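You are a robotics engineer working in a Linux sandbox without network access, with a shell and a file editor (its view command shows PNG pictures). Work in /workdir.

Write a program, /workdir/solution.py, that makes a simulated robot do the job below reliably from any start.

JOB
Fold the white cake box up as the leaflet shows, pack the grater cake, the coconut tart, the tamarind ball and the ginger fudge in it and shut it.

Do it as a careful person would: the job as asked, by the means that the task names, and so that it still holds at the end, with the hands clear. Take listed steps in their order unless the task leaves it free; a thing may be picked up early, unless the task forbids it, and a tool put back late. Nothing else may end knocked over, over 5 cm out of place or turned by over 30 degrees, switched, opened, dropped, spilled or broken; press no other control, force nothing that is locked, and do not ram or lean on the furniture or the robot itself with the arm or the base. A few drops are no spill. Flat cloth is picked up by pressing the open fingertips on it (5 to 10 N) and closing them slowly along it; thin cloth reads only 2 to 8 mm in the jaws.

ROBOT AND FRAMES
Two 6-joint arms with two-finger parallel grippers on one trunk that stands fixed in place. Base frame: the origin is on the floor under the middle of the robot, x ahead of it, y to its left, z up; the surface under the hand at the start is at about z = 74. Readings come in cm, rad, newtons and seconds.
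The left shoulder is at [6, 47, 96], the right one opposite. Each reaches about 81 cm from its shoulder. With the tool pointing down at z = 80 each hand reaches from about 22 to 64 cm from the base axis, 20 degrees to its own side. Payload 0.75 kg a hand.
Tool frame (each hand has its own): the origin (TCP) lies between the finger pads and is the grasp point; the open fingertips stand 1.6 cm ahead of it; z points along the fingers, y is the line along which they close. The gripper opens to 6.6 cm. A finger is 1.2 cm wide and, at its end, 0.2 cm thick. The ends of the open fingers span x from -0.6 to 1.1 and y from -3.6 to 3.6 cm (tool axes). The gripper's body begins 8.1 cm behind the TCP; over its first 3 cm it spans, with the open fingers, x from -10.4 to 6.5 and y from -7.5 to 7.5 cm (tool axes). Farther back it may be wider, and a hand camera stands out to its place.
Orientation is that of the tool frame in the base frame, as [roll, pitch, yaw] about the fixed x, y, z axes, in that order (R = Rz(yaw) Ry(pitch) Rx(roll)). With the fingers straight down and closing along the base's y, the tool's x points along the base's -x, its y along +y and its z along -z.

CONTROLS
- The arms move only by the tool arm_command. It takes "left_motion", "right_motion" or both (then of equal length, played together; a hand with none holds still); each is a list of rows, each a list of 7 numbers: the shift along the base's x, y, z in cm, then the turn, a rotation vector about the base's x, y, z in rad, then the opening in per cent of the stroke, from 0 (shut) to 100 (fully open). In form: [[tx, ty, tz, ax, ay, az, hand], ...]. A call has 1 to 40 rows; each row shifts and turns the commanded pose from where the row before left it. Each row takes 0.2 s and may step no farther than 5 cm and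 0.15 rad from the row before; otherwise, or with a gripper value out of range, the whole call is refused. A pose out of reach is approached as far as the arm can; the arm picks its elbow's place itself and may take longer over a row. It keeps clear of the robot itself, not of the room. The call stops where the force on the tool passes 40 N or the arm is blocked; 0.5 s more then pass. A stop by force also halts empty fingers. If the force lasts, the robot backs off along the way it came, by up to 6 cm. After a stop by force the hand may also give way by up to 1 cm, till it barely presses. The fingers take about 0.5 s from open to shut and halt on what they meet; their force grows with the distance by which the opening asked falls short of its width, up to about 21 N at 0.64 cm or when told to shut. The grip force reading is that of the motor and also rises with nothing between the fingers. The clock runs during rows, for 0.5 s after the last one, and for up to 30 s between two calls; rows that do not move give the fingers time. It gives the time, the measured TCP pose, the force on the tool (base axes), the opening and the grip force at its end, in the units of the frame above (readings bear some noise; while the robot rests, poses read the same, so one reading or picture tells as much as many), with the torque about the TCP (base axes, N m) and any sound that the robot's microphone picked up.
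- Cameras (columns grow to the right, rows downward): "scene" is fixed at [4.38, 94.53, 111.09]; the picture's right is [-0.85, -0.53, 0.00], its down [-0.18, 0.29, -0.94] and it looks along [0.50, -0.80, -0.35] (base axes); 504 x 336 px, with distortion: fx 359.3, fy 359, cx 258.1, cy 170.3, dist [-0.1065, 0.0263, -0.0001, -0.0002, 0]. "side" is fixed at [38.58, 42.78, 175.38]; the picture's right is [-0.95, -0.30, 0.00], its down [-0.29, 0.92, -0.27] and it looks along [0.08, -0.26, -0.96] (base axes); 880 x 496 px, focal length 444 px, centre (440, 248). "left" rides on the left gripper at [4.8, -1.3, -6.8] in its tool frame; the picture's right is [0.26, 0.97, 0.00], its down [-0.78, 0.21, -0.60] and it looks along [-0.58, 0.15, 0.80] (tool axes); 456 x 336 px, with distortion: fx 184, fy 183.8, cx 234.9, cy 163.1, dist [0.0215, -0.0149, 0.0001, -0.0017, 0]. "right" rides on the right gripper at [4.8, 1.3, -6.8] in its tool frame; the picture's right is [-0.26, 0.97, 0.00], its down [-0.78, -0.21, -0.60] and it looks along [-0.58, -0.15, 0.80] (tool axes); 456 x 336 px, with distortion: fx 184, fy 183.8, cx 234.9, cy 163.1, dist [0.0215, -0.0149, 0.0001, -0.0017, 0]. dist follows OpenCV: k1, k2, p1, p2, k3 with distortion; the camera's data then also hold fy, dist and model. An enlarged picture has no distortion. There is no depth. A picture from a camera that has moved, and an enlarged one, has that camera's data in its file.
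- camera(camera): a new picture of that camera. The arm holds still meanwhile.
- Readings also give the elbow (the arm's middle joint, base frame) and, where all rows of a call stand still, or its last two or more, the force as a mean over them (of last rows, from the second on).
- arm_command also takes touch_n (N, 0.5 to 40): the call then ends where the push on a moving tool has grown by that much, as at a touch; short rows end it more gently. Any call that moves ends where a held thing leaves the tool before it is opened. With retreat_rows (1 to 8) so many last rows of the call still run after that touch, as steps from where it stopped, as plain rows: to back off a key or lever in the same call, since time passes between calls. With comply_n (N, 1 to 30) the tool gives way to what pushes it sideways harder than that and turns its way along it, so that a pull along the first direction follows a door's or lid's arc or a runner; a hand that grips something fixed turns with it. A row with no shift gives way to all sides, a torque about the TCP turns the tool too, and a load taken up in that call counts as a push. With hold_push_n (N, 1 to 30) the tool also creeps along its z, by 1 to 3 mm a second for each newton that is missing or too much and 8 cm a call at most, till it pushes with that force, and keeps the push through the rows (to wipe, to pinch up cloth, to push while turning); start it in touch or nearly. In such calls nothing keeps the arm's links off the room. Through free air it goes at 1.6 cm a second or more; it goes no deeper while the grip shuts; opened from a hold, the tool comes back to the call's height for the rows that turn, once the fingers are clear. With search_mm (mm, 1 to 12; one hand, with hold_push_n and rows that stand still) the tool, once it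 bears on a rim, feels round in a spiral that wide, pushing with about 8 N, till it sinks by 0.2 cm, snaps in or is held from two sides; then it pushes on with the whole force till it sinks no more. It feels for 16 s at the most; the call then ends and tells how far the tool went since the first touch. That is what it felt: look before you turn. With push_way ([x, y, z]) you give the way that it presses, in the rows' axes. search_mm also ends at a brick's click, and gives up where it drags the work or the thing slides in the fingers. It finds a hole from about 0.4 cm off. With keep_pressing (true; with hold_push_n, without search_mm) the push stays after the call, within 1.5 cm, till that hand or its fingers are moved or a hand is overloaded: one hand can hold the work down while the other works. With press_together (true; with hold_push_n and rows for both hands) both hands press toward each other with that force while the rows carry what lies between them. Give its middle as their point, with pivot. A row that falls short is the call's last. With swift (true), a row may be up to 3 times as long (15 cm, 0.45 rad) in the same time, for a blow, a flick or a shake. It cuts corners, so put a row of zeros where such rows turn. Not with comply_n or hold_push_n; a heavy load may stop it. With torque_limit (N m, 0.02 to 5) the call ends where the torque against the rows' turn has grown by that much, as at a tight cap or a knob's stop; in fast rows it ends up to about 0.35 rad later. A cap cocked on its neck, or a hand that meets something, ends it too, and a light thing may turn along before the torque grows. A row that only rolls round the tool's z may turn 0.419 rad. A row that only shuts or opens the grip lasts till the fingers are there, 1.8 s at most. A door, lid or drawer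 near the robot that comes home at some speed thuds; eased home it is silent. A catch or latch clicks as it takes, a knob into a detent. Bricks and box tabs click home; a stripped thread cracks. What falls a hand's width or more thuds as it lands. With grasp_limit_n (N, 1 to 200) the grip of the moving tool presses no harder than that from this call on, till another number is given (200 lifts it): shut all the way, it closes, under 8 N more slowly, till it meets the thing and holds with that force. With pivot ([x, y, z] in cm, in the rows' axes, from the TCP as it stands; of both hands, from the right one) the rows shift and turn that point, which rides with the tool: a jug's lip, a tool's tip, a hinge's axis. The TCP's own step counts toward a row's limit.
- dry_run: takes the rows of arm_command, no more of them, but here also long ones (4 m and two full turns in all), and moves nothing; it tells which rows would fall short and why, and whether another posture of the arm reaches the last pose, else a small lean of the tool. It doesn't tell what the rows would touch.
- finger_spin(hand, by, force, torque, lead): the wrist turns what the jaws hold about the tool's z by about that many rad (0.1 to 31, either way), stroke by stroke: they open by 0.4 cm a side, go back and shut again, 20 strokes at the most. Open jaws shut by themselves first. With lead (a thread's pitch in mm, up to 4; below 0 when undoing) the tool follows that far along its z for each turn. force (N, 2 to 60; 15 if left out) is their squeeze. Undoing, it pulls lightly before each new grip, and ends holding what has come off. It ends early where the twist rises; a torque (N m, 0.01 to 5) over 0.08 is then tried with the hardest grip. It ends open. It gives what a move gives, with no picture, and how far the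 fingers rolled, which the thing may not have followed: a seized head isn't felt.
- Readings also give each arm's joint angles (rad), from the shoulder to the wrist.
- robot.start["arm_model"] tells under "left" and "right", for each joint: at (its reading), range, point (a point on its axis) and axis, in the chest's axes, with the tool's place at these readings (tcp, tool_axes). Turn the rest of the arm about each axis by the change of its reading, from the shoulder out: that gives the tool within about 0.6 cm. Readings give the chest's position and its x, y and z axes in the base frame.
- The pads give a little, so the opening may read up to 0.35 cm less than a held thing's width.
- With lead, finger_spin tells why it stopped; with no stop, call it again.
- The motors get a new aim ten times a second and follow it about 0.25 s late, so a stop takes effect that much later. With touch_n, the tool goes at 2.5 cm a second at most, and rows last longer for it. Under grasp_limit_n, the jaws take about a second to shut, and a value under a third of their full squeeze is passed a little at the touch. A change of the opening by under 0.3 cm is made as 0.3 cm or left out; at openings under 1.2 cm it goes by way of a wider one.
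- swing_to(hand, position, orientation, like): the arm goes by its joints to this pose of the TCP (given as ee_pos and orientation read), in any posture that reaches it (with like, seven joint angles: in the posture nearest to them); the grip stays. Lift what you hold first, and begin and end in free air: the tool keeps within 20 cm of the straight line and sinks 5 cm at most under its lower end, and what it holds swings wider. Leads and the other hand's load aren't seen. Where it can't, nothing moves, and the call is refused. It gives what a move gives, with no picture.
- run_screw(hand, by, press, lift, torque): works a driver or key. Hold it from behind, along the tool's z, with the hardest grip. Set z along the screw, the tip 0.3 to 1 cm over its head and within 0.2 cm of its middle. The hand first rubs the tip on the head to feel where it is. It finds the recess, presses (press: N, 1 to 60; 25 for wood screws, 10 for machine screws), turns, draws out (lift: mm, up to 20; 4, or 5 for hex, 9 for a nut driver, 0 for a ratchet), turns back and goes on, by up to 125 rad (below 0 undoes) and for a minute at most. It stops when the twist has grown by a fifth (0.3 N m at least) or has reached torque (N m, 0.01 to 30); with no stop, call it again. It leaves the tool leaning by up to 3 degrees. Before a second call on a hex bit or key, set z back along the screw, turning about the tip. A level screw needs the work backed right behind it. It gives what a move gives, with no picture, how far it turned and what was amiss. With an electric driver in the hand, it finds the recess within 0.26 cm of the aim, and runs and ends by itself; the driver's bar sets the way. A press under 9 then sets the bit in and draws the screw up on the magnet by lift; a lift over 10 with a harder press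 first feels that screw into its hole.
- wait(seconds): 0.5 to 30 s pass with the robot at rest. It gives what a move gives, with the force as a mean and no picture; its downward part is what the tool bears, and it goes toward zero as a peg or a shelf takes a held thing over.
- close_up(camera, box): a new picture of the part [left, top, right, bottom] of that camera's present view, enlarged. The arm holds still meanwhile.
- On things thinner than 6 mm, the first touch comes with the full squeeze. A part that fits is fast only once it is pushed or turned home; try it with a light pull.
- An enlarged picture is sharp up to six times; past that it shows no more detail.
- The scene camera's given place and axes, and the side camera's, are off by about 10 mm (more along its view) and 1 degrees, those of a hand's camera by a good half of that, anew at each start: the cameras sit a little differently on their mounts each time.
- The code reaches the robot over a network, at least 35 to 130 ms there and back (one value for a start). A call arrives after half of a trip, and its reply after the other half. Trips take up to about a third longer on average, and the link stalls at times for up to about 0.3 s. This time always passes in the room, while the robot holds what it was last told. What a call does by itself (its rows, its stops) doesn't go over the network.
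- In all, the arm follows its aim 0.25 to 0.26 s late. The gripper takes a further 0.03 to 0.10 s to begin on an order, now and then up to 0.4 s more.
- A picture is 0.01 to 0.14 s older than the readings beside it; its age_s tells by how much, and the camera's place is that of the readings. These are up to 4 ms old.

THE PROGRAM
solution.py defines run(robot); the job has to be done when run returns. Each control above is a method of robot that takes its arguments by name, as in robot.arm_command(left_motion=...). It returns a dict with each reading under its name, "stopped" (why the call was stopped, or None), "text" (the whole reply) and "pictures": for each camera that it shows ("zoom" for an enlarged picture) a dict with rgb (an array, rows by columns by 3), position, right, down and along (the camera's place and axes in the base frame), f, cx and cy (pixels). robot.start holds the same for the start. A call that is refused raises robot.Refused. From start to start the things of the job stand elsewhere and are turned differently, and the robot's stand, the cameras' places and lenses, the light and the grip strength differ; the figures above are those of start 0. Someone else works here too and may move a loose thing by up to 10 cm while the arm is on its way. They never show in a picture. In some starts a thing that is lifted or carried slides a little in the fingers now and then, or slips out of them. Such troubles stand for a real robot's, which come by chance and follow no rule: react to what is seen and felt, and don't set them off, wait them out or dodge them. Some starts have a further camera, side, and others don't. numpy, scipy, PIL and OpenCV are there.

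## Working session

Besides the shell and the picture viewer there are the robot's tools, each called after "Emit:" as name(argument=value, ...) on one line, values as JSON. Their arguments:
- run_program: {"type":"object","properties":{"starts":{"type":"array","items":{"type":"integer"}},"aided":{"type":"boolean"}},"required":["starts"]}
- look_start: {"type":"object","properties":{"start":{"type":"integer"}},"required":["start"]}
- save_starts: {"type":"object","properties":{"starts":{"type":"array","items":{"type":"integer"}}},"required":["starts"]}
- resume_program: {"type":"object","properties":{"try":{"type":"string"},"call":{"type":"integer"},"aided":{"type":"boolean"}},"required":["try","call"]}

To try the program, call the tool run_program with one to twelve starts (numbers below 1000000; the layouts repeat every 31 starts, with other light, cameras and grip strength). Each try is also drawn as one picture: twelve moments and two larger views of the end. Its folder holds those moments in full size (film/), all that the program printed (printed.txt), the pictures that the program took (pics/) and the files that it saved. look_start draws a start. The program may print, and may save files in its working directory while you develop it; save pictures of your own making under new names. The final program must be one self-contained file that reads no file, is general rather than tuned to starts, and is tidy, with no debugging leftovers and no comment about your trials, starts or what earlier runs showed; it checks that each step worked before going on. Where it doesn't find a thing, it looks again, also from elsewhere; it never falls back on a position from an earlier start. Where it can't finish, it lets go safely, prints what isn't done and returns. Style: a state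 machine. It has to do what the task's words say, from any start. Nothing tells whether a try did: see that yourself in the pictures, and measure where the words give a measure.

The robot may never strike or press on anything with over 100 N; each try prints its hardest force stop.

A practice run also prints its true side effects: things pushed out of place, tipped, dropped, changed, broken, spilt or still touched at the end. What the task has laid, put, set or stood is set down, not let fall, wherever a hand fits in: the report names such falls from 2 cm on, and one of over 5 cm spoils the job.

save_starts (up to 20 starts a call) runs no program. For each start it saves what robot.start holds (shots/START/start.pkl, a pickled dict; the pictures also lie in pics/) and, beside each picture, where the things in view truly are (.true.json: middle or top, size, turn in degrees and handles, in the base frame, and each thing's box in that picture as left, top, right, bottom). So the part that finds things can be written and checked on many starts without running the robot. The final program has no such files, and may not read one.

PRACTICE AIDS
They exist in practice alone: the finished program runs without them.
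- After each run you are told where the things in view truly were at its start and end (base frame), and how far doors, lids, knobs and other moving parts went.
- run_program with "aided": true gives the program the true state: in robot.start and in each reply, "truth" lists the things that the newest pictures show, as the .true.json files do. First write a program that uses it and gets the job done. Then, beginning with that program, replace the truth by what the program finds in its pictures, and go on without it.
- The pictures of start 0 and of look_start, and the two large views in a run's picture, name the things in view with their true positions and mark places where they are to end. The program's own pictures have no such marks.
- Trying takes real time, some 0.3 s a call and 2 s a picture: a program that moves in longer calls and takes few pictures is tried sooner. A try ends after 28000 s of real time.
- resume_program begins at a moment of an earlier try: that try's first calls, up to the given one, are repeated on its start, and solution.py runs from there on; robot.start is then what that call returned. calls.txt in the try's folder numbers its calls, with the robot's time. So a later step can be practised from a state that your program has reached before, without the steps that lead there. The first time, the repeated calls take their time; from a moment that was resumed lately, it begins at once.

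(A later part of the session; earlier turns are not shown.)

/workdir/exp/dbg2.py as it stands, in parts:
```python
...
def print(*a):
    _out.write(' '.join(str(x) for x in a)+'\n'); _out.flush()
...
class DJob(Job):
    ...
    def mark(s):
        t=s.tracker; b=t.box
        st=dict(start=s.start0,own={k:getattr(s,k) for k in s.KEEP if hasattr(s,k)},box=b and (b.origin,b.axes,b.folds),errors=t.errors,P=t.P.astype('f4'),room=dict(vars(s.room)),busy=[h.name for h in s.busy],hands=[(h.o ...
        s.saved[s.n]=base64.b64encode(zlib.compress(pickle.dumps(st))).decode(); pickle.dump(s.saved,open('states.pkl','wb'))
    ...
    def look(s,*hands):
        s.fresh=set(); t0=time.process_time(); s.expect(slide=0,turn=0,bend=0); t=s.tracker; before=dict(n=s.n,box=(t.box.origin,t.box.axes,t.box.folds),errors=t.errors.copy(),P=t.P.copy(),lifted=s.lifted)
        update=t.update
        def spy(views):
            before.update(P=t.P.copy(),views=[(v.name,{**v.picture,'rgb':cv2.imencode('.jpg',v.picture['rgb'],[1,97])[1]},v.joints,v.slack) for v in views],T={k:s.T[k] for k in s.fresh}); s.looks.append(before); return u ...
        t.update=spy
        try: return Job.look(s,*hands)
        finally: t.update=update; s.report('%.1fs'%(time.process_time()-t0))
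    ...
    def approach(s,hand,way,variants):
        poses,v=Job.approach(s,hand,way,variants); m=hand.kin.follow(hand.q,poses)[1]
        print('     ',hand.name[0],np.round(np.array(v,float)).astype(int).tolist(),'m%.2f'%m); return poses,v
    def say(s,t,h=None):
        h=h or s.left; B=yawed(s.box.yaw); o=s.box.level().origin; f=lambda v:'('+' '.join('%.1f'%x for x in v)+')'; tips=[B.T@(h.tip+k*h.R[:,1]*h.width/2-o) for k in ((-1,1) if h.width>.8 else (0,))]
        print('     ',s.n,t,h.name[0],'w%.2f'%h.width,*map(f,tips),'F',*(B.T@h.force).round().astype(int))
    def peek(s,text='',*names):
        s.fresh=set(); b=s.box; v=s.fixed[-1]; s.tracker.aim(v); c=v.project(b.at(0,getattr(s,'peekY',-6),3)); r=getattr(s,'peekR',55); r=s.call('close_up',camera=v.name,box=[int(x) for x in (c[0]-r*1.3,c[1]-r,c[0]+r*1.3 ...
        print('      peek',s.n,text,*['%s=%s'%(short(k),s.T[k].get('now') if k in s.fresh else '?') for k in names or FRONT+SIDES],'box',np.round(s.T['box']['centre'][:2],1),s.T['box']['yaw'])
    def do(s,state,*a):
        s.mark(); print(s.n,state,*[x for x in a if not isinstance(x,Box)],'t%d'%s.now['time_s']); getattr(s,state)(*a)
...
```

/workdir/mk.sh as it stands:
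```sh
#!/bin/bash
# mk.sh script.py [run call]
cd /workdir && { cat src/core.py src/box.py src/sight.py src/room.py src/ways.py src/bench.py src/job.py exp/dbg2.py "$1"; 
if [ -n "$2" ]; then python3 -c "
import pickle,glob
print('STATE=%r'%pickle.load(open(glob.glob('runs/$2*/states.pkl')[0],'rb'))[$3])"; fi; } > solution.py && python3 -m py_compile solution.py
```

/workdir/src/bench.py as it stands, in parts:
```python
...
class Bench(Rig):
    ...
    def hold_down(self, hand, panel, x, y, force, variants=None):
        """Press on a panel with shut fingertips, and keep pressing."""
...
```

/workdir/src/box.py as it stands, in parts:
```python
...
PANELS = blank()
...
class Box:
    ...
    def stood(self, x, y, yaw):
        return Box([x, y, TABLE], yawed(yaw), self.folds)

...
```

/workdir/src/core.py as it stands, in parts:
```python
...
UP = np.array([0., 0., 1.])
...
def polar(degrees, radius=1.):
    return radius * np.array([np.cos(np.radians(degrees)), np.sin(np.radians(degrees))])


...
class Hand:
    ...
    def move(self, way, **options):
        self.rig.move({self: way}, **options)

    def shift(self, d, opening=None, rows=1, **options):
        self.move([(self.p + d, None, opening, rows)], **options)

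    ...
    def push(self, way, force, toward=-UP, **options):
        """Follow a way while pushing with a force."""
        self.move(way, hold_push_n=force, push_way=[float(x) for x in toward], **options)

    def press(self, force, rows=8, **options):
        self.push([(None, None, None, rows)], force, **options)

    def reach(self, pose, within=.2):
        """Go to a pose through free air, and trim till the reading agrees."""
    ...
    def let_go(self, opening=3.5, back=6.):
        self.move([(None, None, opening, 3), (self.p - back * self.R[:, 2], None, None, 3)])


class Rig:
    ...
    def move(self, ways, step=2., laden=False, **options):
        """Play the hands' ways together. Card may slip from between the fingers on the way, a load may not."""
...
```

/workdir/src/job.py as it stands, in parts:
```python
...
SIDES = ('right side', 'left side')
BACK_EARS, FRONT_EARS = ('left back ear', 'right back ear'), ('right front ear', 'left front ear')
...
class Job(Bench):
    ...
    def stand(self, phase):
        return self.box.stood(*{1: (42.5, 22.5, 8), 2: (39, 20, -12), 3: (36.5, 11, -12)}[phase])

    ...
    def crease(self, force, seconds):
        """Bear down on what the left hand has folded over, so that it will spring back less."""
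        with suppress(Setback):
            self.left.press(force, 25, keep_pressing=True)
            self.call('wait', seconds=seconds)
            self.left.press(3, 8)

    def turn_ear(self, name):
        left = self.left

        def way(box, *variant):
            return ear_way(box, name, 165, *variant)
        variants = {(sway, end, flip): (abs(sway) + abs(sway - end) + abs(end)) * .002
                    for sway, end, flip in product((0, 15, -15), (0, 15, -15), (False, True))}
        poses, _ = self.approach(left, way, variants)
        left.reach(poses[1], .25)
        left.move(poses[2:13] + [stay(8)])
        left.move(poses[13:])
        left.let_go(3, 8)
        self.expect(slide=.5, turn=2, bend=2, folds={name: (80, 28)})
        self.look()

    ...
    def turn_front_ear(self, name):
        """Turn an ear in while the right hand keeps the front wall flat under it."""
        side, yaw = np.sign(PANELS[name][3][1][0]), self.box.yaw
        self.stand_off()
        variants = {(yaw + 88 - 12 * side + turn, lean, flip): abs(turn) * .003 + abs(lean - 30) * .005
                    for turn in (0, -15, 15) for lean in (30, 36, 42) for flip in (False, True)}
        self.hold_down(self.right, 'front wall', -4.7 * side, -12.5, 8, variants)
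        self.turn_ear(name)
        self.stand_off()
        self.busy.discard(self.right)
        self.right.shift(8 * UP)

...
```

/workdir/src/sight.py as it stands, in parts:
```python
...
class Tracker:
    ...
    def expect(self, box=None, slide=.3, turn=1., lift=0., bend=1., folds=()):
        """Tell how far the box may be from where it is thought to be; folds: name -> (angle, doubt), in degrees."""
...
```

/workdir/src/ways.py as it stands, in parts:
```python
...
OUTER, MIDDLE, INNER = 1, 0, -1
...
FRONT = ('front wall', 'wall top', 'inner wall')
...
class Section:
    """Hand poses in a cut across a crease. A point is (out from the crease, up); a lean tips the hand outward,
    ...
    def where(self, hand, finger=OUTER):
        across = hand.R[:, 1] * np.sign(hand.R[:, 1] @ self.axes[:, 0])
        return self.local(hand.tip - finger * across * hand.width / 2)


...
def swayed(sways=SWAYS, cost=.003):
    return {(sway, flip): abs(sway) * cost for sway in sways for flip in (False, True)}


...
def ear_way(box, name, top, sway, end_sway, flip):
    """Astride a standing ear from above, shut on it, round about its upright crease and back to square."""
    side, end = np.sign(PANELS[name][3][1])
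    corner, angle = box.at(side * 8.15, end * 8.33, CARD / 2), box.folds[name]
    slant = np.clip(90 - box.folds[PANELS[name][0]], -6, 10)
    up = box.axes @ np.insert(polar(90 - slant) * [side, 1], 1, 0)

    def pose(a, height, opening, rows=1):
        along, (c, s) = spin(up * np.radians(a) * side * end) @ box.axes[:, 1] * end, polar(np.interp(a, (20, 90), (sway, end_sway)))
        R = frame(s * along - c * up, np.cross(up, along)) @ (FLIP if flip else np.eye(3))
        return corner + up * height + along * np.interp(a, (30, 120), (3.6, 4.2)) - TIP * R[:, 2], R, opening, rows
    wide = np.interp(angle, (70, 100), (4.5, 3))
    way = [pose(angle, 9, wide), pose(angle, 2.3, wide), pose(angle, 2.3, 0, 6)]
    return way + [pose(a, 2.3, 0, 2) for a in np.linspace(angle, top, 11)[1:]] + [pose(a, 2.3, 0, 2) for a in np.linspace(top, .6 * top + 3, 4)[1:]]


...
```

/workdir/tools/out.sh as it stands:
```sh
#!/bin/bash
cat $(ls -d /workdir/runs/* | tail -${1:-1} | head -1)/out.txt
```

Emit:
resume_program(try="148_start0", call=388, aided=true)

```text
start 0: the program ran to its end; ended at 531 s after 8 calls; force stops 0; side effects: sweet box front is still touched; sweet box inner is still touched; picture: runs/149_start0/film.png
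truly, at the start (base frame, cm): white cake box middle [41.0, 19.8, 74.1], turned 17.0 degrees; grater cake middle [45.0, -8.2, 75.5], turned -69.0 degrees; white cake box inside top [41.0, 19.9, 74.3], turned 17.0 degrees; coconut tart middle [47.3, -15.9, 75.4], turned -73.0 degrees; tamarind ball middle [53.0, -5.7, 75.7], turned -73.0 degrees; ginger fudge middle [55.4, -13.4, 75.4], turned 7.0 degrees; white cake box left side middle [30.9, 16.7, 74.1], turned to 0.0 degrees (shut 90.0, open 0.0); white cake box left front ear middle [34.1, 5.9, 74.1], turned to -0.0 degrees (shut 90.0, open 0.0); white cake box front wall middle [44.2, 9.1, 74.1], turned to -0.0 degrees (shut 90.0, open 0.0); white cake box wall top middle [45.0, 6.4, 74.1], turned to -0.0 degrees (shut 90.0, open 0.0); white cake box left back ear middle [27.7, 27.3, 74.1], turned to 0.0 degrees (shut 90.0, open 0.0); cooling tray middle [50.2, -10.8, 74.6], turned -73.0 degrees; white cake box inner wall middle [45.8, 3.8, 74.1], turned to 0.0 degrees (shut 90.0, open 0.0); white cake box back wall middle [37.9, 30.4, 74.1], turned to -0.0 degrees (shut 90.0, open 0.0); white cake box right side middle [51.2, 22.8, 74.1], turned to 0.0 degrees (shut 90.0, open 0.0); white cake box right front ear middle [54.4, 12.0, 74.1], turned to -0.0 degrees (shut 90.0, open 0.0)
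truly, at the end (base frame, cm): white cake box middle [39.7, 23.6, 74.1], turned -10.0 degrees; grater cake middle [45.0, -8.2, 75.5], turned -69.0 degrees; white cake box inside top [39.7, 23.8, 74.3], turned -10.0 degrees; coconut tart middle [47.3, -15.9, 75.4], turned -73.0 degrees; tamarind ball middle [53.0, -5.7, 75.7], turned -73.0 degrees; ginger fudge middle [55.4, -13.4, 75.4], turned 7.0 degrees; white cake box inner wall middle [38.2, 15.8, 76.9], turned to 118.5 degrees (shut 90.0, open 0.0); white cake box front wall middle [38.1, 15.1, 76.6], turned to 90.5 degrees (shut 90.0, open 0.0); white cake box wall top middle [38.2, 15.5, 79.2], turned to 61.0 degrees (shut 90.0, open 0.0); white cake box right front ear middle [43.4, 14.5, 76.7], turned to 90.0 degrees (shut 90.0, open 0.0); white cake box left front ear middle [32.9, 16.4, 76.7], turned to 90.0 degrees (shut 90.0, open 0.0); white cake box right side middle [47.8, 22.2, 76.6], turned to 88.0 degrees (shut 90.0, open 0.0); white cake box left side middle [31.6, 25.1, 76.6], turned to 88.0 degrees (shut 90.0, open 0.0); white cake box right back ear middle [46.6, 31.1, 76.7], turned to 84.8 degrees (shut 90.0, open 0.0); white cake box left back ear middle [35.8, 33.1, 76.7], turned to 84.0 degrees (shut 90.0, open 0.0); white cake box back wall middle [41.6, 34.6, 74.5], turned to 8.1 degrees (shut 90.0, open 0.0)
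truly, parts that move: white cake box left side turns from 90 (shut) to 0 (open) degrees: 0 at the start, 0 to 88 on the way, 88 at the end; white cake box left front ear turns from 90 (shut) to 0 (open) degrees: -0 at the start, -0 to 90 on the way, 90 at the end; white cake box front wall turns from 90 (shut) to 0 (open) degrees: -0 at the start, -0 to 90.6 on the way, 90.5 at the end; white cake box wall top turns from 90 (shut) to 0 (open) degrees: -0 at the start, -0 to 61 on the way, 61 at the end; white cake box left back ear turns from 90 (shut) to 0 (open) degrees: 0 at the start, 0 to 84.1 on the way, 84 at the end; white cake box inner wall turns from 90 (shut) to 0 (open) degrees: 0 at the start, 0 to 121.2 on the way, 118.5 at the end; white cake box back wall turns from 90 (shut) to 0 (open) degrees: -0 at the start, -0 to 8.7 on the way, 8.1 at the end; white cake box right side turns from 90 (shut) to 0 (open) degrees: 0 at the start, 0 to 88 on the way, 88 at the end
```

```bash
cd /workdir; tools/out.sh | cut -c1-170; cat > exp/s7.py <<'E'
def script(j):
    left=j.left; j.peekY=-7; j.peekR=45
    poses,v=j.approach(left,roll_way,swayed((0,-10,10,-20,20)))
    cut=Section(*j.box.crease('front wall'),*v)
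    pk=lambda t='':(j.peek(t,*FRONT,*SIDES,'left front ear'),j.mark())
    left.reach(poses[1],.3); left.move(poses[2:4]); j.busy={left}
    j.verbose='l'; j.say(''); pk('pinched')
    def at(wall,inner,top,rows=2): return cut.at(polar(wall,4.91)+polar(top,.68)+polar(inner,2.8)+[0,.15],90-inner,0,MIDDLE,rows)
    left.move([at(70,95,80),at(76,112,95)]); pk()
    left.push([at(80,130,110),at(80,143,125),at(80,154,140)],4); pk()
    left.press(12,10); pk(); left.press(20,10); pk(); left.press(24,10); pk()
E
./mk.sh exp/s7.py 147 355
```

```text
      389  l w0.85 (0.8 -9.2 1.6) (0.8 -8.4 1.6) F -10 10 22
      peek 390 shut 1.8 0 fwall=90.5 top=60.4 inner=119.1 Rside=87.8 Lside=87.9 Lfear=90.0 box [39.9 23. ] -9.0
      391  l w1.02 (0.8 -9.4 1.6) (0.8 -8.4 1.5) F 8 -4 13
      peek 392 shut 1.8 -8 fwall=90.5 top=60.8 inner=118.7 Rside=87.9 Lside=87.9 Lfear=? box [40.  22.9] -9.0
      393  l w1.53 (0.3 -9.7 1.7) (0.4 -8.2 1.2) F 12 -9 12
      peek 394 shut 1.8 -16 fwall=90.5 top=61.0 inner=118.5 Rside=87.9 Lside=87.9 Lfear=? box [39.8 23.2] -10.0
      395  l w2.07 (0.0 -9.6 1.8) (0.1 -7.7 0.9) F 10 -10 16
      peek 396 shut 1.8 -24 fwall=90.5 top=61.0 inner=118.5 Rside=88.0 Lside=88.0 Lfear=90.0 box [39.7 23.6] -10.0
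END 396
```

Emit:
resume_program(try="147_start0", call=355, aided=true)

```text
start 0: the program ran to its end; ended at 509 s after 19 calls; force stops 0; side effects: sweet box inner is still touched; picture: runs/150_start0/film.png
truly, at the start (base frame, cm): white cake box middle [41.0, 19.8, 74.1], turned 17.0 degrees; grater cake middle [45.0, -8.2, 75.5], turned -69.0 degrees; white cake box inside top [41.0, 19.9, 74.3], turned 17.0 degrees; coconut tart middle [47.3, -15.9, 75.4], turned -73.0 degrees; tamarind ball middle [53.0, -5.7, 75.7], turned -73.0 degrees; ginger fudge middle [55.4, -13.4, 75.4], turned 7.0 degrees; white cake box left side middle [30.9, 16.7, 74.1], turned to 0.0 degrees (shut 90.0, open 0.0); white cake box left front ear middle [34.1, 5.9, 74.1], turned to -0.0 degrees (shut 90.0, open 0.0); white cake box front wall middle [44.2, 9.1, 74.1], turned to -0.0 degrees (shut 90.0, open 0.0); white cake box wall top middle [45.0, 6.4, 74.1], turned to -0.0 degrees (shut 90.0, open 0.0); white cake box left back ear middle [27.7, 27.3, 74.1], turned to 0.0 degrees (shut 90.0, open 0.0); cooling tray middle [50.2, -10.8, 74.6], turned -73.0 degrees; white cake box inner wall middle [45.8, 3.8, 74.1], turned to 0.0 degrees (shut 90.0, open 0.0); white cake box back wall middle [37.9, 30.4, 74.1], turned to -0.0 degrees (shut 90.0, open 0.0); white cake box right side middle [51.2, 22.8, 74.1], turned to 0.0 degrees (shut 90.0, open 0.0); white cake box right front ear middle [54.4, 12.0, 74.1], turned to -0.0 degrees (shut 90.0, open 0.0)
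truly, at the end (base frame, cm): white cake box middle [39.3, 21.4, 74.3], turned -9.0 degrees; grater cake middle [45.0, -8.2, 75.5], turned -69.0 degrees; white cake box inside top [39.3, 21.6, 74.4], turned -9.0 degrees; coconut tart middle [47.3, -15.9, 75.4], turned -73.0 degrees; tamarind ball middle [53.0, -5.7, 75.7], turned -73.0 degrees; ginger fudge middle [55.4, -13.4, 75.4], turned 7.0 degrees; white cake box inner wall middle [38.1, 14.2, 79.2], turned to 99.8 degrees (shut 90.0, open 0.0); white cake box wall top middle [37.7, 11.8, 79.3], turned to 12.9 degrees (shut 90.0, open 0.0); white cake box front wall middle [37.8, 12.3, 76.6], turned to 78.4 degrees (shut 90.0, open 0.0); white cake box left front ear middle [32.5, 13.9, 76.9], turned to 87.8 degrees (shut 90.0, open 0.0); white cake box right front ear middle [43.3, 12.2, 76.9], turned to 87.7 degrees (shut 90.0, open 0.0); white cake box left side middle [31.0, 22.7, 76.7], turned to 84.3 degrees (shut 90.0, open 0.0); white cake box right side middle [47.5, 20.0, 76.7], turned to 84.2 degrees (shut 90.0, open 0.0); white cake box left back ear middle [35.0, 30.8, 77.1], turned to 84.1 degrees (shut 90.0, open 0.0); white cake box right back ear middle [46.2, 28.9, 77.1], turned to 84.9 degrees (shut 90.0, open 0.0); white cake box back wall middle [41.0, 32.3, 74.8], turned to 8.7 degrees (shut 90.0, open 0.0)
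truly, parts that move: white cake box left side turns from 90 (shut) to 0 (open) degrees: 0 at the start, 0 to 147.5 on the way, 84.3 at the end; white cake box left front ear turns from 90 (shut) to 0 (open) degrees: -0 at the start, -27 to 151.7 on the way, 87.8 at the end; white cake box front wall turns from 90 (shut) to 0 (open) degrees: -0 at the start, -2.9 to 91.8 on the way, 78.4 at the end; white cake box wall top turns from 90 (shut) to 0 (open) degrees: -0 at the start, -6.8 to 14.8 on the way, 12.9 at the end; white cake box left back ear turns from 90 (shut) to 0 (open) degrees: 0 at the start, -27.5 to 152.4 on the way, 84.1 at the end; white cake box inner wall turns from 90 (shut) to 0 (open) degrees: 0 at the start, -3.9 to 99.8 on the way, 99.8 at the end; white cake box back wall turns from 90 (shut) to 0 (open) degrees: -0 at the start, -1.5 to 56.2 on the way, 8.7 at the end; white cake box right side turns from 90 (shut) to 0 (open) degrees: 0 at the start, 0 to 146.5 on the way, 84.2 at the end
```

```bash
cd /workdir; tools/out.sh | cut -c1-170
```

```text
   359 0.86 0.7s (38.6 21.5 -10) d[-0.4 -0.2  0.1] 0 fwall=49/47 inner=2/12 bwall=9/? lid=10/? Lside=84/84 Lfear=86/85 Lbear=84/84 Rside=83/84 Rfear=86/85 Rbear=86/85
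      l [0, 0] m0.31
      363  l w0.20 (-0.2 -12.1 7.9) F 11 -12 -2
      peek 364 pinched fwall=54.7 top=4.2 inner=16.8 Rside=83.5 Lside=84.2 Lfear=84.7 box [39.1 22. ] -9.0
      365  l w0.20 (-0.0 -8.6 8.4) F 11 -7 -3
      peek 366  fwall=76.2 top=8.4 inner=25.5 Rside=83.5 Lside=84.1 Lfear=87.4 box [39.1 21.9] -9.0
      367  l w0.20 (0.1 -6.7 6.8) F -3 0 6
      peek 368  fwall=87.3 top=14.7 inner=52.4 Rside=83.5 Lside=84.1 Lfear=89.2 box [39.2 21.4] -9.0
      369  l w0.24 (0.1 -6.8 6.5) F -10 1 16
      peek 370  fwall=84.8 top=14.7 inner=60.2 Rside=83.5 Lside=84.1 Lfear=88.8 box [39.2 21.4] -9.0
      371  l w0.71 (0.1 -7.1 5.5) F -10 -1 20
      peek 372  fwall=78.8 top=14.7 inner=83.2 Rside=83.5 Lside=84.1 Lfear=87.8 box [39.2 21.4] -9.0
      373  l w1.16 (0.2 -7.4 5.2) (0.2 -7.0 4.1) F -12 3 27
      peek 374  fwall=78.4 top=12.9 inner=99.8 Rside=84.2 Lside=84.3 Lfear=87.8 box [39.3 21.4] -9.0
END 374
```

```bash
cd /workdir; python3 - <<'E'
s=open('src/ways.py').read()
s=s.replace("np.interp(a, (30, 120), (3.6, 4.2))","np.interp(a, (30, 120), (4., 4.4))")
s=s.replace("""    way = [pose(angle, 9, wide), pose(angle, 2.3, wide), pose(angle, 2.3, 0, 6)]
    return way + [pose(a, 2.3, 0, 2) for a in np.linspace(angle, top, 11)[1:]] + [pose(a, 2.3, 0, 2) for a in np.linspace(top, .6 * top + 3, 4)[1:]]""",
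"""    way = [pose(angle, 9, wide), pose(angle, 2.9, wide), pose(angle, 2.9, 0, 6)]
    return way + [pose(a, 2.9, 0, 2) for a in (*np.linspace(angle, top, 11)[1:], *np.linspace(top, 95, 4)[1:])]""")
s=s.replace("slant = np.clip(90 - box.folds[PANELS[name][0]], -6, 10)","slant = np.clip(88 - box.folds[PANELS[name][0]], 0, 10)")
open('src/ways.py','w').write(s)
s=open('src/job.py').read()
s=s.replace("ear_way(box, name, 165, *variant)","ear_way(box, name, 163, *variant)")
s=s.replace("""        left.move(poses[13:])
        left.let_go(3, 8)""","""        self.peek('top',name,*SIDES)
        left.move(poses[13:])
        self.peek('back',name,*SIDES)
        left.shift(-.7 * UP, rows=3)
        self.peek('down',name,*SIDES)
        left.let_go(3, 8)
        self.peek('free',name,*SIDES)""")
open('src/job.py','w').write(s)
E
cat > exp/s7.py <<'E'
def script(j):
    j.peekY=0; j.peekR=80
    for e in BACK_EARS: j.do('turn_ear',e)
    j.do('soften_back'); j.do('release_front'); j.do('carry',j.stand(2))
    for e in FRONT_EARS: j.do('turn_front_ear',e)
    j.do('lift_front'); j.peek('',*SIDES,*FRONT_EARS)
E
./mk.sh exp/s7.py 147 209
```

```text
(no output)
```

Emit:
resume_program(try="147_start0", call=209, aided=true)

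```text
start 0: the program ran to its end; ended at 489 s after 165 calls; force stops 0; side effects: none; picture: runs/151_start0/film.png
truly, at the start (base frame, cm): white cake box middle [41.0, 19.8, 74.1], turned 17.0 degrees; grater cake middle [45.0, -8.2, 75.5], turned -69.0 degrees; white cake box inside top [41.0, 19.9, 74.3], turned 17.0 degrees; coconut tart middle [47.3, -15.9, 75.4], turned -73.0 degrees; tamarind ball middle [53.0, -5.7, 75.7], turned -73.0 degrees; ginger fudge middle [55.4, -13.4, 75.4], turned 7.0 degrees; white cake box left side middle [30.9, 16.7, 74.1], turned to 0.0 degrees (shut 90.0, open 0.0); white cake box left front ear middle [34.1, 5.9, 74.1], turned to -0.0 degrees (shut 90.0, open 0.0); white cake box front wall middle [44.2, 9.1, 74.1], turned to -0.0 degrees (shut 90.0, open 0.0); white cake box wall top middle [45.0, 6.4, 74.1], turned to -0.0 degrees (shut 90.0, open 0.0); white cake box left back ear middle [27.7, 27.3, 74.1], turned to 0.0 degrees (shut 90.0, open 0.0); cooling tray middle [50.2, -10.8, 74.6], turned -73.0 degrees; white cake box inner wall middle [45.8, 3.8, 74.1], turned to 0.0 degrees (shut 90.0, open 0.0); white cake box back wall middle [37.9, 30.4, 74.1], turned to -0.0 degrees (shut 90.0, open 0.0); white cake box right side middle [51.2, 22.8, 74.1], turned to 0.0 degrees (shut 90.0, open 0.0); white cake box right front ear middle [54.4, 12.0, 74.1], turned to -0.0 degrees (shut 90.0, open 0.0)
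truly, at the end (base frame, cm): white cake box middle [40.1, 20.8, 74.1], turned -11.0 degrees; grater cake middle [45.0, -8.2, 75.5], turned -69.0 degrees; white cake box inside top [40.2, 21.0, 74.3], turned -11.0 degrees; coconut tart middle [47.3, -15.9, 75.4], turned -73.0 degrees; tamarind ball middle [53.0, -5.7, 75.7], turned -73.0 degrees; ginger fudge middle [55.4, -13.4, 75.4], turned 7.0 degrees; white cake box right back ear middle [47.1, 28.0, 76.7], turned to 88.8 degrees (shut 90.0, open 0.0); white cake box left back ear middle [34.0, 30.6, 77.8], turned to 86.7 degrees (shut 90.0, open 0.0); white cake box back wall middle [42.3, 31.7, 74.5], turned to 7.2 degrees (shut 90.0, open 0.0); white cake box right side middle [48.2, 19.2, 76.6], turned to 87.8 degrees (shut 90.0, open 0.0); white cake box left side middle [30.4, 22.7, 75.9], turned to 45.3 degrees (shut 90.0, open 0.0); white cake box right front ear middle [43.7, 11.5, 76.7], turned to 88.6 degrees (shut 90.0, open 0.0); white cake box front wall middle [38.1, 10.4, 75.6], turned to 36.9 degrees (shut 90.0, open 0.0); white cake box lid middle [44.2, 41.7, 77.3], turned to 10.9 degrees (shut 90.0, open 0.0); white cake box left front ear middle [29.9, 12.2, 77.4], turned to 45.4 degrees (shut 90.0, open 0.0); white cake box wall top middle [37.7, 8.2, 77.3], turned to 1.4 degrees (shut 90.0, open 0.0)
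truly, parts that move: white cake box left side turns from 90 (shut) to 0 (open) degrees: 0 at the start, 0 to 147.5 on the way, 45.3 at the end; white cake box left front ear turns from 90 (shut) to 0 (open) degrees: -0 at the start, -27 to 87.4 on the way, 45.4 at the end; white cake box front wall turns from 90 (shut) to 0 (open) degrees: -0 at the start, -2.5 to 74.9 on the way, 36.9 at the end; white cake box wall top turns from 90 (shut) to 0 (open) degrees: -0 at the start, -6.7 to 14.8 on the way, 1.4 at the end; white cake box left back ear turns from 90 (shut) to 0 (open) degrees: 0 at the start, -27.5 to 157 on the way, 86.7 at the end; white cake box inner wall turns from 90 (shut) to 0 (open) degrees: 0 at the start, -4.4 to 53.5 on the way, 27.5 at the end; white cake box back wall turns from 90 (shut) to 0 (open) degrees: -0 at the start, -0.2 to 56.2 on the way, 7.2 at the end; white cake box right side turns from 90 (shut) to 0 (open) degrees: 0 at the start, 0 to 146.5 on the way, 87.8 at the end
```

```bash
cd /workdir; tools/out.sh | grep -E 'peek|EXC|END|^[0-9]|!' | cut -c1-130
```

```text
209 turn_ear left back ear t273
      peek 219 top Lbear=157.0 Rside=87.0 Lside=89.2 box [43.6 22.3] 10.0
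      peek 221 back Lbear=98.2 Rside=? Lside=90.2 box [43.6 22.3] 10.0
      peek 223 down Lbear=97.8 Rside=? Lside=92.1 box [43.6 22.3] 10.0
      peek 225 free Lbear=87.8 Rside=87.0 Lside=88.2 box [43.6 22.3] 10.0
229 turn_ear right back ear t301
      peek 241 top Rbear=160.6 Rside=85.2 Lside=88.2 box [43.5 22.3] 10.0
      peek 243 back Rbear=96.5 Rside=89.0 Lside=? box [43.5 22.3] 10.0
      peek 245 down Rbear=96.9 Rside=92.1 Lside=? box [43.5 22.3] 10.0
      peek 247 free Rbear=89.9 Rside=87.6 Lside=88.2 box [43.5 22.3] 10.0
251 soften_back t328
266 release_front t348
271 carry t355
283 turn_front_ear right front ear t373
      peek 304 top Rfear=158.9 Rside=85.3 Lside=87.9 box [39.5 21.1] -10.0
      peek 306 back Rfear=95.7 Rside=90.1 Lside=87.9 box [39.5 21.1] -11.0
      peek 308 down Rfear=94.2 Rside=92.0 Lside=87.9 box [39.8 21. ] -12.0
      peek 310 free Rfear=88.8 Rside=87.9 Lside=87.9 box [39.8 21. ] -12.0
316 turn_front_ear left front ear t418
  ! 334 left  n: row 13 (row 13: the arm would meet the other arm; short by 0.4 cm and 0.087 rad)
      peek 336 top Lfear=23.3 Rside=87.8 Lside=88.8 box [39.8 21. ] -12.0
  ! 337 left  n: row 1 (row 1: the arm would meet the other arm; short by 0.7 cm and 0.14 rad)
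      peek 338 back Lfear=23.4 Rside=87.8 Lside=88.8 box [39.8 21. ] -12.0
      peek 340 down Lfear=24.1 Rside=87.8 Lside=90.6 box [39.8 21. ] -11.0
      peek 342 free Lfear=8.1 Rside=87.8 Lside=88.3 box [39.8 21. ] -11.0
348 lift_front t453
      peek 374  Rside=87.8 Lside=45.3 Rfear=88.6 Lfear=45.4 box [40.1 20.8] -11.0
END 374
```

```bash
cd /workdir; tools/out.sh | grep -E '^ +[lr] \[' | tr -d '\n'; echo; ls runs/151*/ | head -20; grep -l . runs/151*/pics/*.json | tail -3; head -c 700 runs/151*/printed.txt; grep -rh "meet the other" runs/*/out.txt | wc -l
```

```text
      l [0, 0, 0] m0.46      l [0, 0, 1] m0.55      l [-80, 20, 0] m0.40      l [3, 0, 0] m0.48      r [64, 30, 1] m0.25      l [0, 0, 1] m0.24      r [73, 30, 0] m0.25      l [0, 0, 0] m0.26      l [-33, 10, 1] m0.33      r [10, 0] m0.19
calls.txt
film
film.png
looks.pkl
out.txt
pics
printed.txt
solution.py
states.pkl
runs/151_start0/pics/416_zoom.json
runs/151_start0/pics/417_left.json
runs/151_start0/pics/418_zoom.json
42
```

```bash
cd /workdir; python3 - <<'E'
import glob,cv2,numpy as np
fs=sorted(glob.glob('runs/151_start0/pics/*_zoom.png')); 
fs=[f for f in fs if 365<=int(f.split('/')[-1][:3])<=382]; print([f[-12:-9] for f in fs])
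ims=[cv2.putText(cv2.resize(cv2.imread(f),(330,250)),f[-12:-9],(3,14),0,.5,(0,0,255)) for f in fs][:12]
ims+=[ims[0]*0]*(-len(ims)%4)
cv2.imwrite('view/a.png',np.vstack([np.hstack(ims[i:i+4]) for i in range(0,len(ims),4)]))
E
```

```text
['369', '370', '378', '380', '382']
```

View /workdir/view/a.png

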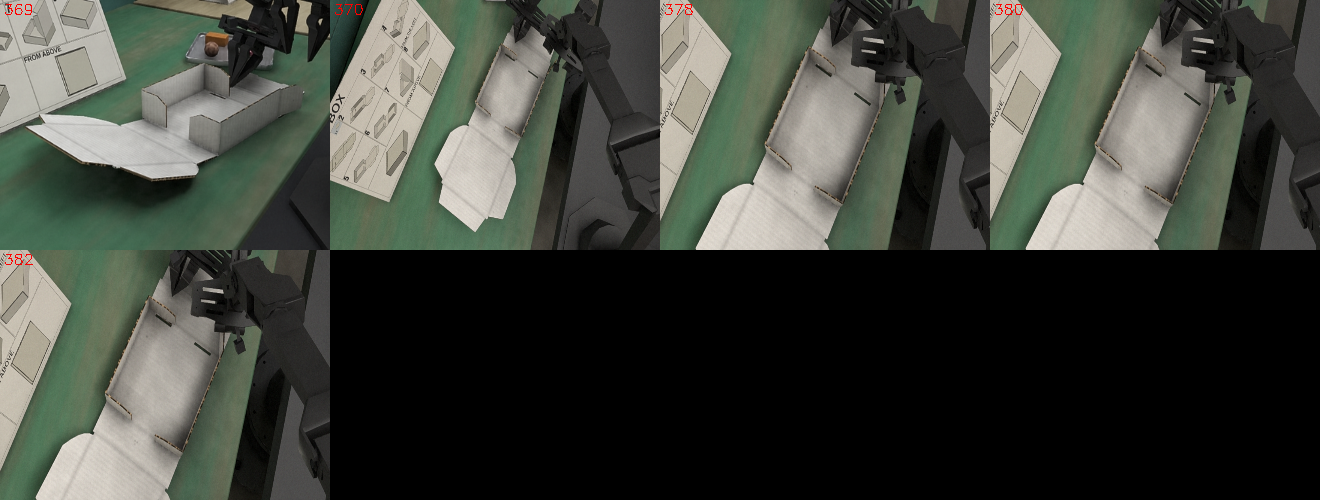

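```bash
cd /workdir; python3 - <<'E'
import re
s=open('src/job.py').read()
s=re.sub(r"        self\.peek\(.*\n","",s)
s=s.replace("""abs(turn) * .003 + abs(lean - 30) * .005
                    for turn in (0, -15, 15) for lean in (30, 36, 42) for flip in (False, True)}
        self.hold_down(self.right, 'front wall', -4.7 * side, -12.5, 8, variants)""","""abs(turn) * .003 + abs(lean - 38) * .01 + .05 * flip
                    for turn in (0, -15, 15) for lean in (32, 38, 44) for flip in (False, True)}
        self.hold_down(self.right, 'front wall', -5.7 if side > 0 else 6.7, -12.8, 8, variants)""")
open('src/job.py','w').write(s)
E
cat > exp/s7.py <<'E'
def script(j):
    left=j.left; j.peekY=-7; j.peekR=45
    if j.n<320:
        for e in FRONT_EARS: j.do('turn_front_ear',e)
        j.do('lift_front'); j.mark()
    poses,v=j.approach(left,roll_way,swayed((0,-10,10,-20,20)))
    left.reach(poses[1],.3); left.move(poses[2:5]); left.push(poses[5:],4); j.busy={left}
    j.verbose='l'; j.say(''); pk=lambda t='':(j.peek(t,*FRONT,*SIDES,'left front ear'),j.mark()); pk('rolled')
    cut=Section(*j.box.crease('front wall'),*v)
    H=cut.where(left,MIDDLE)-polar(154,2.8); print(H)
    F1=lambda th,lean,w,rows: cut.at(H+polar(th,2.8)+[0,.4],lean,w,OUTER,rows)
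    left.move([F1(163,-50,1.2,3),F1(170,-30,3,3),F1(176,-10,4.2,3),F1(180,14,4.2,3),F1(180,14,0,4),F1(180,0,0,2)]); pk('level')
    j.expect(j.box.stood(*j.box.at(0,1.5)[:2],j.box.yaw),slide=1,turn=3,folds={'front wall':(87,5),'wall top':(48,12),'inner wall':(45,12)}); j.look(); j.mark()
    cut=Section(*j.box.crease('front wall'),*v); o=cut.where(left,INNER)[0]; print(o)
    left.move([cut.at((o,z),l,w,INNER,3) for z,l,w in ((5.6,-32,0),(5.6,-32,5.5),(5.5,-15,5.5),(5.5,8,5.5))]); pk('astride')
    for z,l,w in ((4.4,8,3.6),(3.9,5,2.9),(3.3,0,2.4),(2.8,0,1.8)):
        left.move([cut.at((.2,z),l,w,OUTER,4)]); pk()
E
./mk.sh exp/s7.py 151 283
```

```text
(no output)
```

Emit:
resume_program(try="151_start0", call=283, aided=true)

```text
start 0: the program ran to its end; ended at 521 s after 107 calls; force stops 0; side effects: sweet box front is still touched; sweet box inner is still touched; picture: runs/152_start0/film.png
truly, at the start (base frame, cm): white cake box middle [41.0, 19.8, 74.1], turned 17.0 degrees; grater cake middle [45.0, -8.2, 75.5], turned -69.0 degrees; white cake box inside top [41.0, 19.9, 74.3], turned 17.0 degrees; coconut tart middle [47.3, -15.9, 75.4], turned -73.0 degrees; tamarind ball middle [53.0, -5.7, 75.7], turned -73.0 degrees; ginger fudge middle [55.4, -13.4, 75.4], turned 7.0 degrees; white cake box left side middle [30.9, 16.7, 74.1], turned to 0.0 degrees (shut 90.0, open 0.0); white cake box left front ear middle [34.1, 5.9, 74.1], turned to -0.0 degrees (shut 90.0, open 0.0); white cake box front wall middle [44.2, 9.1, 74.1], turned to -0.0 degrees (shut 90.0, open 0.0); white cake box wall top middle [45.0, 6.4, 74.1], turned to -0.0 degrees (shut 90.0, open 0.0); white cake box left back ear middle [27.7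, 27.3, 74.1], turned to 0.0 degrees (shut 90.0, open 0.0); cooling tray middle [50.2, -10.8, 74.6], turned -73.0 degrees; white cake box inner wall middle [45.8, 3.8, 74.1], turned to 0.0 degrees (shut 90.0, open 0.0); white cake box back wall middle [37.9, 30.4, 74.1], turned to -0.0 degrees (shut 90.0, open 0.0); white cake box right side middle [51.2, 22.8, 74.1], turned to 0.0 degrees (shut 90.0, open 0.0); white cake box right front ear middle [54.4, 12.0, 74.1], turned to -0.0 degrees (shut 90.0, open 0.0)
truly, at the end (base frame, cm): white cake box middle [40.2, 22.8, 74.1], turned -12.0 degrees; grater cake middle [45.0, -8.2, 75.5], turned -69.0 degrees; white cake box inside top [40.2, 23.0, 74.3], turned -12.0 degrees; coconut tart middle [47.3, -15.9, 75.4], turned -73.0 degrees; tamarind ball middle [53.0, -5.7, 75.7], turned -73.0 degrees; ginger fudge middle [55.4, -13.4, 75.4], turned 7.0 degrees; white cake box wall top middle [38.4, 14.6, 79.0], turned to 97.3 degrees (shut 90.0, open 0.0); white cake box inner wall middle [38.7, 15.9, 76.7], turned to 61.1 degrees (shut 90.0, open 0.0); white cake box front wall middle [38.4, 14.3, 76.6], turned to 88.7 degrees (shut 90.0, open 0.0); white cake box right front ear middle [43.6, 13.6, 76.6], turned to 89.5 degrees (shut 90.0, open 0.0); white cake box left front ear middle [33.3, 15.8, 76.6], turned to 89.5 degrees (shut 90.0, open 0.0); white cake box right side middle [48.2, 21.2, 76.6], turned to 90.0 degrees (shut 90.0, open 0.0); white cake box left side middle [32.2, 24.5, 76.6], turned to 90.0 degrees (shut 90.0, open 0.0); white cake box right back ear middle [47.2, 29.9, 76.6], turned to 88.6 degrees (shut 90.0, open 0.0); white cake box left back ear middle [36.7, 32.3, 76.6], turned to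 86.5 degrees (shut 90.0, open 0.0); white cake box back wall middle [42.5, 33.7, 74.5], turned to 8.6 degrees (shut 90.0, open 0.0)
truly, parts that move: white cake box left side turns from 90 (shut) to 0 (open) degrees: 0 at the start, 0 to 92.1 on the way, 90 at the end; white cake box left front ear turns from 90 (shut) to 0 (open) degrees: -0 at the start, -12.5 to 158.7 on the way, 89.5 at the end; white cake box front wall turns from 90 (shut) to 0 (open) degrees: -0 at the start, -2.5 to 90.8 on the way, 88.7 at the end; white cake box wall top turns from 90 (shut) to 0 (open) degrees: -0 at the start, -6.7 to 97.3 on the way, 97.3 at the end; white cake box left back ear turns from 90 (shut) to 0 (open) degrees: 0 at the start, -12.8 to 157 on the way, 86.5 at the end; white cake box inner wall turns from 90 (shut) to 0 (open) degrees: 0 at the start, -4.4 to 61.1 on the way, 61.1 at the end; white cake box back wall turns from 90 (shut) to 0 (open) degrees: -0 at the start, -0.2 to 56.2 on the way, 8.6 at the end; white cake box right side turns from 90 (shut) to 0 (open) degrees: 0 at the start, 0 to 92.1 on the way, 90 at the end
```

```bash
cd /workdir; tools/out.sh | cut -c1-130
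```

```text
283 turn_front_ear right front ear t373
   289 0.92 0.6s (39.0 20.0 -12) d[-0.5 -0.3  0.1] 0 inner=3/12 bwall=9/7 lid=9/12 Lside=88/88 Lfear=-12/-12 Lbear=87/87 Rside=86/
      r [79, 32, 0] m0.23
   298 0.88 0.2s (39.3 20.5 -12) d[-0.4 -0.3 -0. ] 0 inner=2/12
      l [0, 0, 1] m0.24
   310 0.86 2.0s (39.3 20.8 -12) d[-0.4 -0.3 -0. ] 0 inner=2/12 Rfear=91/89
312 turn_front_ear left front ear t419
   318 0.89 0.6s (39.0 20.4 -12) d[-0.5 -0.2 -0.1] -1 top=8/1 inner=1/12
      r [73, 38, 0] m0.25
   327 0.85 0.6s (39.1 20.8 -11) d[-0.5 -0.3 -0. ] -0 top=9/1 inner=1/12
      l [0, 0, 0] m0.26
   339 0.88 1.9s (39.0 21.1 -10) d[-0.4 -0.3 -0.1] -0 top=10/1 inner=1/12 Lfear=92/88
341 lift_front t459
   346 0.87 0.3s (38.8 20.9 -11) d[-0.5 -0.2 -0.1] -0 top=10/1 inner=2/12
      l [-32, 10, 1] m0.32
   354 0.85 0.3s (39.1 20.6 -11) d[-0.5 -0.3  0.1] -0 top=11/1 inner=1/11
      r [10, 0] m0.18
   365 0.87 1.5s (39.0 20.7 -11) d[-0.5 -0.3  0.1] -0 fwall=50/46 inner=2/?
   369 0.86 0.8s (39.1 20.7 -11) d[-0.4 -0.3  0. ] -0 inner=1/12
      l [0, 0] m0.28
      374  l w0.20 (0.1 -4.6 6.9) F -9 0 6
      peek 375 rolled fwall=90.5 top=28.2 inner=35.9 Rside=87.6 Lside=88.2 Lfear=90.1 box [39.9 22. ] -11.0
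[-1.49  5.65]
      376  l w0.00 (0.6 -4.1 6.0) F 11 -7 0
      peek 377 level fwall=73.6 top=66.0 inner=31.0 Rside=87.5 Lside=88.1 Lfear=88.4 box [40.3 22.9] -12.0
   380 0.88 1.2s (39.9 22.6 -12) d[-0.4 -0.3  0.1] -0 fwall=80/74 top=45/66 inner=48/31
-2.487466063480925
      381  l w5.51 (0.1 -11.5 4.6) (0.1 -6.0 5.4) F -10 9 4
      peek 382 astride fwall=75.8 top=74.9 inner=28.9 Rside=87.6 Lside=88.2 Lfear=88.4 box [40.2 22.9] -12.0
      383  l w3.71 (0.1 -9.0 4.6) (0.1 -5.4 5.1) F 11 -8 -1
      peek 384  fwall=86.9 top=72.7 inner=26.6 Rside=87.9 Lside=88.4 Lfear=89.3 box [40.2 22.9] -12.0
      385  l w2.92 (0.0 -8.8 4.0) (0.0 -5.9 4.3) F 5 -4 8
      peek 386  fwall=88.0 top=87.3 inner=29.0 Rside=88.8 Lside=88.8 Lfear=89.9 box [40.2 23. ] -12.0
      387  l w2.41 (0.0 -8.8 3.5) (-0.0 -6.4 3.5) F 9 -5 4
      peek 388  fwall=88.2 top=96.8 inner=40.9 Rside=90.0 Lside=90.0 Lfear=89.9 box [40.2 23. ] -12.0
      389  l w1.90 (0.0 -8.9 2.6) (0.0 -7.0 2.6) F -7 6 9
      peek 390  fwall=88.7 top=97.3 inner=61.0 Rside=90.0 Lside=90.0 Lfear=89.5 box [40.2 22.8] -12.0
END 390
```

```bash
cd /workdir; cat > exp/s6.py <<'E'
def script(j):
    left=j.left; j.peekY=-7; j.peekR=45
    j.verbose='l'; pk=lambda t='':(j.peek(t,*FRONT,'left side'),j.mark())
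    cut=Section(*j.box.crease('front wall'),0,False)
    def to(z,l,w,rows=4,out=.25):
        left.move([cut.at((out,z),l,w,OUTER,rows)]); pk('%s %s %s'%(z,l,w))
    def shut(z,l,rows=4,w=1.0):
        p=cut.at((.25,z),l,w,OUTER,rows); left.move([(p[0],p[1],0,rows)]); pk('shut %s %s'%(z,l))
    to(2.6,0,3.0); to(1.0,0,3.0); to(1.0,0,2.2); to(1.0,0,1.6); shut(1.0,0,4); shut(1.0,10); shut(1.0,0); shut(1.0,-10)
E
./mk.sh exp/s6.py 152 390
```

```text
(no output)
```

Emit:
resume_program(try="152_start0", call=390, aided=true)

```text
start 0: the program ran to its end; ended at 533 s after 16 calls; force stops 0; side effects: sweet box front is still touched; sweet box inner is still touched; picture: runs/153_start0/film.png
truly, at the start (base frame, cm): white cake box middle [41.0, 19.8, 74.1], turned 17.0 degrees; grater cake middle [45.0, -8.2, 75.5], turned -69.0 degrees; white cake box inside top [41.0, 19.9, 74.3], turned 17.0 degrees; coconut tart middle [47.3, -15.9, 75.4], turned -73.0 degrees; tamarind ball middle [53.0, -5.7, 75.7], turned -73.0 degrees; ginger fudge middle [55.4, -13.4, 75.4], turned 7.0 degrees; white cake box left side middle [30.9, 16.7, 74.1], turned to 0.0 degrees (shut 90.0, open 0.0); white cake box left front ear middle [34.1, 5.9, 74.1], turned to -0.0 degrees (shut 90.0, open 0.0); white cake box front wall middle [44.2, 9.1, 74.1], turned to -0.0 degrees (shut 90.0, open 0.0); white cake box wall top middle [45.0, 6.4, 74.1], turned to -0.0 degrees (shut 90.0, open 0.0); white cake box left back ear middle [27.7, 27.3, 74.1], turned to 0.0 degrees (shut 90.0, open 0.0); cooling tray middle [50.2, -10.8, 74.6], turned -73.0 degrees; white cake box inner wall middle [45.8, 3.8, 74.1], turned to 0.0 degrees (shut 90.0, open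 0.0); white cake box back wall middle [37.9, 30.4, 74.1], turned to -0.0 degrees (shut 90.0, open 0.0); white cake box right side middle [51.2, 22.8, 74.1], turned to 0.0 degrees (shut 90.0, open 0.0); white cake box right front ear middle [54.4, 12.0, 74.1], turned to -0.0 degrees (shut 90.0, open 0.0)
truly, at the end (base frame, cm): white cake box middle [40.1, 22.9, 74.4], turned -11.0 degrees; grater cake middle [45.0, -8.2, 75.5], turned -69.0 degrees; white cake box inside top [40.1, 23.1, 74.5], turned -11.0 degrees; coconut tart middle [47.3, -15.9, 75.4], turned -73.0 degrees; tamarind ball middle [53.0, -5.7, 75.7], turned -73.0 degrees; ginger fudge middle [55.4, -13.4, 75.4], turned 7.0 degrees; white cake box inner wall middle [38.6, 15.2, 77.1], turned to 100.9 degrees (shut 90.0, open 0.0); white cake box front wall middle [38.4, 14.5, 77.0], turned to 90.5 degrees (shut 90.0, open 0.0); white cake box wall top middle [38.5, 15.0, 79.5], turned to 79.6 degrees (shut 90.0, open 0.0); white cake box right front ear middle [43.6, 13.8, 77.0], turned to 90.0 degrees (shut 90.0, open 0.0); white cake box left front ear middle [33.4, 15.8, 77.0], turned to 90.0 degrees (shut 90.0, open 0.0); white cake box right side middle [48.1, 21.4, 76.8], turned to 89.7 degrees (shut 90.0, open 0.0); white cake box left side middle [32.1, 24.6, 76.8], turned to 89.7 degrees (shut 90.0, open 0.0); white cake box right back ear middle [47.0, 30.2, 76.6], turned to 88.4 degrees (shut 90.0, open 0.0); white cake box left back ear middle [36.4, 32.4, 76.6], turned to 86.4 degrees (shut 90.0, open 0.0); white cake box back wall middle [42.2, 33.8, 74.5], turned to 8.9 degrees (shut 90.0, open 0.0)
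truly, parts that move: white cake box left side turns from 90 (shut) to 0 (open) degrees: 0 at the start, 0 to 92 on the way, 89.7 at the end; white cake box left front ear turns from 90 (shut) to 0 (open) degrees: -0 at the start, -12.4 to 158.7 on the way, 90 at the end; white cake box front wall turns from 90 (shut) to 0 (open) degrees: -0 at the start, -0.4 to 90.8 on the way, 90.5 at the end; white cake box wall top turns from 90 (shut) to 0 (open) degrees: -0 at the start, -0 to 97.3 on the way, 79.6 at the end; white cake box left back ear turns from 90 (shut) to 0 (open) degrees: 0 at the start, 0 to 86.7 on the way, 86.4 at the end; white cake box inner wall turns from 90 (shut) to 0 (open) degrees: 0 at the start, 0 to 108.8 on the way, 100.9 at the end; white cake box back wall turns from 90 (shut) to 0 (open) degrees: -0 at the start, -0 to 9.2 on the way, 8.9 at the end; white cake box right side turns from 90 (shut) to 0 (open) degrees: 0 at the start, 0 to 91.3 on the way, 89.7 at the end
```

```bash
cd /workdir; tools/out.sh | cut -c1-130
```

```text
      391  l w3.06 (-0.3 -9.1 2.3) (-0.3 -6.1 2.2) F 11 -7 2
      peek 392 2.6 0 3.0 fwall=88.4 top=94.7 inner=49.4 Lside=89.8 box [40.  22.7] -12.0
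      393  l w3.09 (-0.1 -8.8 1.1) (-0.1 -5.7 1.1) F 0 -1 6
      peek 394 1.0 0 3.0 fwall=88.7 top=96.8 inner=55.5 Lside=90.0 box [40.1 23. ] -12.0
      395  l w2.48 (0.2 -8.9 0.9) (0.2 -6.4 0.9) F -9 8 5
      peek 396 1.0 0 2.2 fwall=88.7 top=96.6 inner=62.6 Lside=90.0 box [40.3 22.8] -11.0
      397  l w2.04 (-0.1 -9.2 0.9) (-0.1 -7.1 0.9) F -8 9 4
      peek 398 1.0 0 1.6 fwall=88.6 top=84.0 inner=81.1 Lside=89.9 box [40.  22.6] -12.0
      399  l w1.67 (-0.0 -9.2 1.0) (-0.0 -7.5 1.0) F -10 8 3
      peek 400 shut 1.0 0 fwall=88.9 top=76.4 inner=93.0 Lside=89.8 box [40.  22.6] -12.0
      401  l w0.85 (-0.0 -9.0 1.0) (0.0 -8.1 1.1) F -10 8 3
      peek 402 shut 1.0 10 fwall=89.9 top=71.4 inner=108.7 Lside=89.7 box [40.1 22.8] -12.0
      403  l w0.85 (-0.1 -8.9 1.0) (-0.1 -8.0 1.0) F 9 -8 -3
      peek 404 shut 1.0 0 fwall=89.9 top=73.3 inner=106.9 Lside=89.7 box [40.  22.9] -11.0
      405  l w1.02 (0.1 -8.9 1.4) (0.1 -7.9 1.2) F 10 -6 2
  ! 405 heard: click, click
      peek 406 shut 1.0 -10 fwall=90.5 top=79.6 inner=100.9 Lside=89.7 box [40.1 22.9] -11.0
END 406
```

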